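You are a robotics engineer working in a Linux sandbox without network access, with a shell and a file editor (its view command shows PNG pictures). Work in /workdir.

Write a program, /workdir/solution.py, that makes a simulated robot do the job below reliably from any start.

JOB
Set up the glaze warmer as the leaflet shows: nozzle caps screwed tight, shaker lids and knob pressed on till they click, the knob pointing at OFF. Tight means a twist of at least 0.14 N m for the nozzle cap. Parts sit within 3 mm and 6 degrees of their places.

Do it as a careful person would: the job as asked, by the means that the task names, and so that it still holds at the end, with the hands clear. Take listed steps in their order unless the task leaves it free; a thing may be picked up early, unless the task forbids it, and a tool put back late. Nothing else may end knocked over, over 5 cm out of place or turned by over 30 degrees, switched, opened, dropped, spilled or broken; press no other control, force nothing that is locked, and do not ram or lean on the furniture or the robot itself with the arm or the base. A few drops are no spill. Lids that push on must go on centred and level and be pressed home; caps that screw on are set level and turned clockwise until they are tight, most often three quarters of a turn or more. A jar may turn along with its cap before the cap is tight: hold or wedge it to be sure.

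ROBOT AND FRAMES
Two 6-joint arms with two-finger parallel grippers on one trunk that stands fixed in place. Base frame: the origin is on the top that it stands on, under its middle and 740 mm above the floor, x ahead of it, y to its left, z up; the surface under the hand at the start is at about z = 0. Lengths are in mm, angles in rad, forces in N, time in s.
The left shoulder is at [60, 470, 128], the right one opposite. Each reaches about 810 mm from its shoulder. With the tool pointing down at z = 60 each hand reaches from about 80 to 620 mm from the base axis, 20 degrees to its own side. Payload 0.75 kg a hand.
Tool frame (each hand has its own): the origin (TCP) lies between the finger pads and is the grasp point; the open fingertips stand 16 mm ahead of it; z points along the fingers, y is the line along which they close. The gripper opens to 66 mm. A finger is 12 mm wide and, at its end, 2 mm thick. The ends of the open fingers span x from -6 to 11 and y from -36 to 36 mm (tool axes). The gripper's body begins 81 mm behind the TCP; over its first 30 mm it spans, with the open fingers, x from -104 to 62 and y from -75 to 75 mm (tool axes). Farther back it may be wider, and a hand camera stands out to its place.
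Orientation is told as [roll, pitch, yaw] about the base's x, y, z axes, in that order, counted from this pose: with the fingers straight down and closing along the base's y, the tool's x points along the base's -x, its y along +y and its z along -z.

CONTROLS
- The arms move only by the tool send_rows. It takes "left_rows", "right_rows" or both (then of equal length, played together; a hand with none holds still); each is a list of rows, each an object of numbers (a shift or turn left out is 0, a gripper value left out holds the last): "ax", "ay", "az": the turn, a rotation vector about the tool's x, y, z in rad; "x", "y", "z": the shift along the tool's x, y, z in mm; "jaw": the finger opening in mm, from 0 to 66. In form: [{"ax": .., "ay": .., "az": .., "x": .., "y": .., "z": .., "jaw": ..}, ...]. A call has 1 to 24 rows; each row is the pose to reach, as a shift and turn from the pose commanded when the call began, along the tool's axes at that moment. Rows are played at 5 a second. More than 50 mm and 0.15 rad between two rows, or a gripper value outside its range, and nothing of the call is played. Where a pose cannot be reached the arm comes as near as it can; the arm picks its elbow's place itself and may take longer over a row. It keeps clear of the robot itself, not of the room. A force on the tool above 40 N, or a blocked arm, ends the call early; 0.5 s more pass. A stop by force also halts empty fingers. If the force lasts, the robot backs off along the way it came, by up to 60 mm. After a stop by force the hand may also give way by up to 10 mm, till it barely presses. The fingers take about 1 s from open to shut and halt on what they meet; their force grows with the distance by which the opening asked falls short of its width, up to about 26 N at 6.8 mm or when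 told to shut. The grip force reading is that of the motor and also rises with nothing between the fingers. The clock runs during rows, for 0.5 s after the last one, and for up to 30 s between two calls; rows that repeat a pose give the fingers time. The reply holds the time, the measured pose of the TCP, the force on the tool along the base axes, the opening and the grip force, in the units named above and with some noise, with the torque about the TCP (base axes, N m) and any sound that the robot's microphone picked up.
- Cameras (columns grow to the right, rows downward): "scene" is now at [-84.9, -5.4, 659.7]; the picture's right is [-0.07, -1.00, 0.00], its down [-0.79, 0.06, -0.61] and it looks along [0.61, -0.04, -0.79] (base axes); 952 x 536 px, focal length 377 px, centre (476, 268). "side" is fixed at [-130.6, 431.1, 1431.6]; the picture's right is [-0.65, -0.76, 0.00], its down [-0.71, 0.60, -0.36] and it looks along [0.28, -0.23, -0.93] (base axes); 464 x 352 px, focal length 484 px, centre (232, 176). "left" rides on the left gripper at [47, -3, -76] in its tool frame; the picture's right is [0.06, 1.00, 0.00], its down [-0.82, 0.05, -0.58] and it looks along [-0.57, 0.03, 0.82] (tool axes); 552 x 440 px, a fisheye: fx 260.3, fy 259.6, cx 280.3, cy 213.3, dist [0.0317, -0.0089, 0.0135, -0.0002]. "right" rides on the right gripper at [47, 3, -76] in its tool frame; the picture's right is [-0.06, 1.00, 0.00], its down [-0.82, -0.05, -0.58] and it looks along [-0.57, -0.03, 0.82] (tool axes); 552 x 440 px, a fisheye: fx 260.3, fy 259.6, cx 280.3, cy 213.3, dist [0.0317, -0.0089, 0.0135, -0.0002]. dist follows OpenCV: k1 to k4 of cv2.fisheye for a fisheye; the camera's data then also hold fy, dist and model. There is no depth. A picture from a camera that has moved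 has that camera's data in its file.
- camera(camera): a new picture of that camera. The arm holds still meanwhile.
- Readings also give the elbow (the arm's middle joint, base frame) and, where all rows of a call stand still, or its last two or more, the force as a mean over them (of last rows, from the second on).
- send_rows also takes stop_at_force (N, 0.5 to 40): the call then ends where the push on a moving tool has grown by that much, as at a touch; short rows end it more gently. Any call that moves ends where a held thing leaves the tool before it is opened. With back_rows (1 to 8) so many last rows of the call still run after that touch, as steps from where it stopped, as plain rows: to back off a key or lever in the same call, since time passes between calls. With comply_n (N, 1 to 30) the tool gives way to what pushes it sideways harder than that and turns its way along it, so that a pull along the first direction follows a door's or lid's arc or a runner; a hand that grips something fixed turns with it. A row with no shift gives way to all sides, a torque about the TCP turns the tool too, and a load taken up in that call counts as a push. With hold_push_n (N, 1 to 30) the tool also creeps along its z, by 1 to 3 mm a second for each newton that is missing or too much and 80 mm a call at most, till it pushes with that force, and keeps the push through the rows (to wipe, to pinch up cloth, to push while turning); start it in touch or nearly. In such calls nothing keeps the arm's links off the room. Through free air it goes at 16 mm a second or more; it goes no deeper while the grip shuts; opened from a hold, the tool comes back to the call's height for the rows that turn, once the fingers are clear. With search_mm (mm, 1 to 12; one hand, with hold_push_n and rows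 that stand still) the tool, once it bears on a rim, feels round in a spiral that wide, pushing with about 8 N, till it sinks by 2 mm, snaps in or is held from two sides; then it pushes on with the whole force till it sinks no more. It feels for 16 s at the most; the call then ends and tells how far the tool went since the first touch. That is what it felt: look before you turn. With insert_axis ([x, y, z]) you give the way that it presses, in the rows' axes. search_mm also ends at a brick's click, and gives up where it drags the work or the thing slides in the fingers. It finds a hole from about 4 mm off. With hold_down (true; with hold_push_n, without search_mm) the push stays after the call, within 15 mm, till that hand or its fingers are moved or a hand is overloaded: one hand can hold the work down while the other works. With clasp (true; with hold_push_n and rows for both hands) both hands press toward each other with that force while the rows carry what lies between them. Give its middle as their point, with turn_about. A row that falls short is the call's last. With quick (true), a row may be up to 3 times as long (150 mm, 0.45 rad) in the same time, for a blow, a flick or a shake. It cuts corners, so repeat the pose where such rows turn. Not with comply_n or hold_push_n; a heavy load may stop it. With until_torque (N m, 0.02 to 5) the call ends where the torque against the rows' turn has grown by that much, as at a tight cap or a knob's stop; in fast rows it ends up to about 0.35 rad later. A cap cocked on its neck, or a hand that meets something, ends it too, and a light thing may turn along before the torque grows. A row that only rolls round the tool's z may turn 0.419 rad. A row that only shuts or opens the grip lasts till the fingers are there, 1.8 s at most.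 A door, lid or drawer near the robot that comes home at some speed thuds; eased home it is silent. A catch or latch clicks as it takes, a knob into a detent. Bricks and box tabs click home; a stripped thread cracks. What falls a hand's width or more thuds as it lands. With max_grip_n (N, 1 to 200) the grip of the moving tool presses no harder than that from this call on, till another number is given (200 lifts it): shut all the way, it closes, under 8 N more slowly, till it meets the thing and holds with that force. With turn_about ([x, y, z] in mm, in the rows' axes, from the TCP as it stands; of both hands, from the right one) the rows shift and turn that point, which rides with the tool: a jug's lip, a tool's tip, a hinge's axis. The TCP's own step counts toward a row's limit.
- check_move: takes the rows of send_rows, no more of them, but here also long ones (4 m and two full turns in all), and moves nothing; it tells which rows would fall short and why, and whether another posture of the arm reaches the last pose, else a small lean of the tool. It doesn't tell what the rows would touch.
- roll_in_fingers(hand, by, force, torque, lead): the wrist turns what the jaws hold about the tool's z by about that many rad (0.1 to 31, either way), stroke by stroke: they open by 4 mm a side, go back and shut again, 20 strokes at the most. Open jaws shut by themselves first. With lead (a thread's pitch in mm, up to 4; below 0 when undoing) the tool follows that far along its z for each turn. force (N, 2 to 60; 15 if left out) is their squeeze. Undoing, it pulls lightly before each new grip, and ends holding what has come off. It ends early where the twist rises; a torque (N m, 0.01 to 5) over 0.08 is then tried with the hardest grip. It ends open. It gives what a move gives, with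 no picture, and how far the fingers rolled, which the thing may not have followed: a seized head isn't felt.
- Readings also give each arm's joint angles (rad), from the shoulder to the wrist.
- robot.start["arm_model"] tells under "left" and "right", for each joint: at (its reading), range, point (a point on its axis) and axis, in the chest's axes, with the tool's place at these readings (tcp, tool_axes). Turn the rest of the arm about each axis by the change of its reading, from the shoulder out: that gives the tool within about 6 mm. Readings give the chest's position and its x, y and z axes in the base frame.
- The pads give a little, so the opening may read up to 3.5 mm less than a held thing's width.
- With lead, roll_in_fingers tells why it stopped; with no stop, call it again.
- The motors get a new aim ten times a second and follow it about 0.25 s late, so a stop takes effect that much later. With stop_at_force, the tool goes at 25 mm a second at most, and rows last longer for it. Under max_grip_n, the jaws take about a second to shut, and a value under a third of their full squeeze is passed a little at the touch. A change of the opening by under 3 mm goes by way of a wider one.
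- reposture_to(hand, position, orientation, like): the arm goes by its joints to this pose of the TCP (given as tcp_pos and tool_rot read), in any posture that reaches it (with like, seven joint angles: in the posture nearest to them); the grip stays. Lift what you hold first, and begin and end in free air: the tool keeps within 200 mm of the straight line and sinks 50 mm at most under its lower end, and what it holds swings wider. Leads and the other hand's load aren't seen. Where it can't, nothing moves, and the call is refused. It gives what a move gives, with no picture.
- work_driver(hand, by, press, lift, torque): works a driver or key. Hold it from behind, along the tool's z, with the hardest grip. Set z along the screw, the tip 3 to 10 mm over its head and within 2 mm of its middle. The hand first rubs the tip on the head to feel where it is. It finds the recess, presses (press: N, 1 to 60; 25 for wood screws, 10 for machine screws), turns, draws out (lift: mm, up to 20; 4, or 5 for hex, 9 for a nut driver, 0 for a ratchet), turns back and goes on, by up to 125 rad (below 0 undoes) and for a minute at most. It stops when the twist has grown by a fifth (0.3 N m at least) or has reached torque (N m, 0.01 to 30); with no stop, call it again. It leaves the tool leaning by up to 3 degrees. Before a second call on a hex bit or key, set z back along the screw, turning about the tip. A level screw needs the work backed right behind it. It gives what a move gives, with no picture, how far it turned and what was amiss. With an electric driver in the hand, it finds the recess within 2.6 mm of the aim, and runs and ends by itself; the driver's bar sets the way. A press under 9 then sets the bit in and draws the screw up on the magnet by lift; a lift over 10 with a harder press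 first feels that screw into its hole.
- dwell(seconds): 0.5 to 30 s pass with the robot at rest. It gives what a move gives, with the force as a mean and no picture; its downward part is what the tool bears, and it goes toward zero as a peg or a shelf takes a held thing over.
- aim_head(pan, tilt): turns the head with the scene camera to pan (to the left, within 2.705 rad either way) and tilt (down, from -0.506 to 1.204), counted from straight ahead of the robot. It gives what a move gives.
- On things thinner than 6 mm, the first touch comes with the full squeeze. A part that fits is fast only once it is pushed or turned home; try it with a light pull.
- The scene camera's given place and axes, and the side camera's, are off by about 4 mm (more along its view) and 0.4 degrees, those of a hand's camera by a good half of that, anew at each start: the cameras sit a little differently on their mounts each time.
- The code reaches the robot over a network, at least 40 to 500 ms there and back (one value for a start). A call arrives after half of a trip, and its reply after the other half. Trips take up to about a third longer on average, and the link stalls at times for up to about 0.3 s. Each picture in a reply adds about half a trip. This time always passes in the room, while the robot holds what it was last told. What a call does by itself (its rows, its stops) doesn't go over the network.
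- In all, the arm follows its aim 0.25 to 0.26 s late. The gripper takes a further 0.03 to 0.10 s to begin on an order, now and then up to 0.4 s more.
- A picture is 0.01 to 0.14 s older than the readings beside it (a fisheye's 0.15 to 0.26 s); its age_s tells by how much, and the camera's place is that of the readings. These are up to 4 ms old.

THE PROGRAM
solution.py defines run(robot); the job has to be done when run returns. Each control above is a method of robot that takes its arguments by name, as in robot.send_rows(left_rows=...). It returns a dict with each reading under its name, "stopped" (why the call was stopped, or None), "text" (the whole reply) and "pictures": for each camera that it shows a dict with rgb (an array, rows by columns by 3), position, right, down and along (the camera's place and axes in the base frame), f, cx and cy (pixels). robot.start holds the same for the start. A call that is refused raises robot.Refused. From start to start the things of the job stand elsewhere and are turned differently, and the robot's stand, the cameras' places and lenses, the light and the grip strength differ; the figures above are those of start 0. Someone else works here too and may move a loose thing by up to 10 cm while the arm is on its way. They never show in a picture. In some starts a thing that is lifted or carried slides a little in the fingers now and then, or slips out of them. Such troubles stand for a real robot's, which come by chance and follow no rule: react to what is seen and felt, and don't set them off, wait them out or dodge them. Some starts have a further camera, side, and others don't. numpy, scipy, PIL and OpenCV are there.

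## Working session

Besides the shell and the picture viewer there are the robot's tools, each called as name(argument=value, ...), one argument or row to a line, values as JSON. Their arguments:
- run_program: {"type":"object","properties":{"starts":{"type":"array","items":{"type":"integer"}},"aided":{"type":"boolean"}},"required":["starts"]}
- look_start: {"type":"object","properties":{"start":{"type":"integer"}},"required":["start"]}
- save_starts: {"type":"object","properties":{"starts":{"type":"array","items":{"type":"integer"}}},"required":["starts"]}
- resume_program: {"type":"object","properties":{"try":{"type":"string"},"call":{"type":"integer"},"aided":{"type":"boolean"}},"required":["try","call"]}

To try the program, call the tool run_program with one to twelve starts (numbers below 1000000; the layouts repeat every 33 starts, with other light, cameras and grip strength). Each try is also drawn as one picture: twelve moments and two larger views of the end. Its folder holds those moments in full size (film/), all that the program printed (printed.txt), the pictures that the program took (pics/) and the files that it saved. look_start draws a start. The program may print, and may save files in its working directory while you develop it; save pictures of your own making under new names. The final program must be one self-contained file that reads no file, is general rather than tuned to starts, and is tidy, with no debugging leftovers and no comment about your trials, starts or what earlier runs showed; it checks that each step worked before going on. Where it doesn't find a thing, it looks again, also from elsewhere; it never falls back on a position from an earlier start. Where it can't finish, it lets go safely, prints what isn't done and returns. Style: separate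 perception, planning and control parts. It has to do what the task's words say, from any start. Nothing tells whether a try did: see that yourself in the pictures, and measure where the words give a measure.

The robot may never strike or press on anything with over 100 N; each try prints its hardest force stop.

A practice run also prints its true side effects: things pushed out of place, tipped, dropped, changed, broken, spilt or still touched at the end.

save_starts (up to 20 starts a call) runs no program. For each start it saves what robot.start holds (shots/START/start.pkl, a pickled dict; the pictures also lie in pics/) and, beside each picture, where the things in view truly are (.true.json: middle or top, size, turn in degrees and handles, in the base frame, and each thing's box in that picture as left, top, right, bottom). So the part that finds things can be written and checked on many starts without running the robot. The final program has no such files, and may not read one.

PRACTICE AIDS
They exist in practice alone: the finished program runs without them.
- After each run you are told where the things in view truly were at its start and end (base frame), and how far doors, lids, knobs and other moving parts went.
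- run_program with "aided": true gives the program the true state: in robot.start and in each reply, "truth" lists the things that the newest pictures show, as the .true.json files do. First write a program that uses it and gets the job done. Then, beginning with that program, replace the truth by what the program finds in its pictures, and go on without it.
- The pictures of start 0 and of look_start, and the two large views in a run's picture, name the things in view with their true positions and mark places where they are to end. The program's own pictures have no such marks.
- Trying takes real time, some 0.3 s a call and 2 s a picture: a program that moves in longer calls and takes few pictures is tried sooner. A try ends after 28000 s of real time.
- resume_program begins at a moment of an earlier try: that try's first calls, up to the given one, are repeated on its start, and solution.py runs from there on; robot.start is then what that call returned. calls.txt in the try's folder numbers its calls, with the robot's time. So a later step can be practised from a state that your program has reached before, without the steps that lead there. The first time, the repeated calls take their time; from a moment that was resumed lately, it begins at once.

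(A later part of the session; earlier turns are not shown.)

View /workdir/runs/032_start3026/film.png

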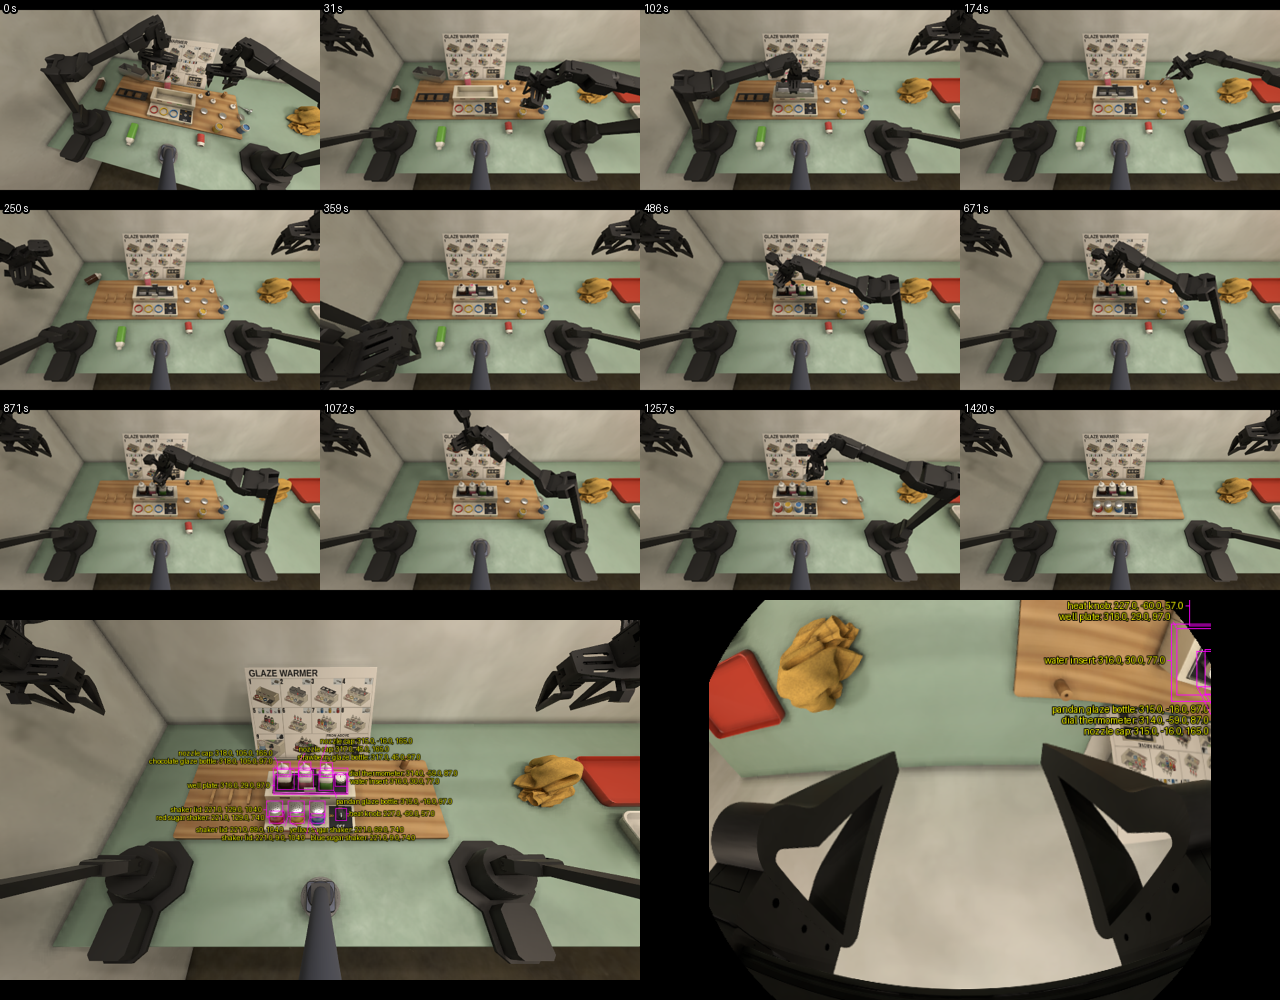

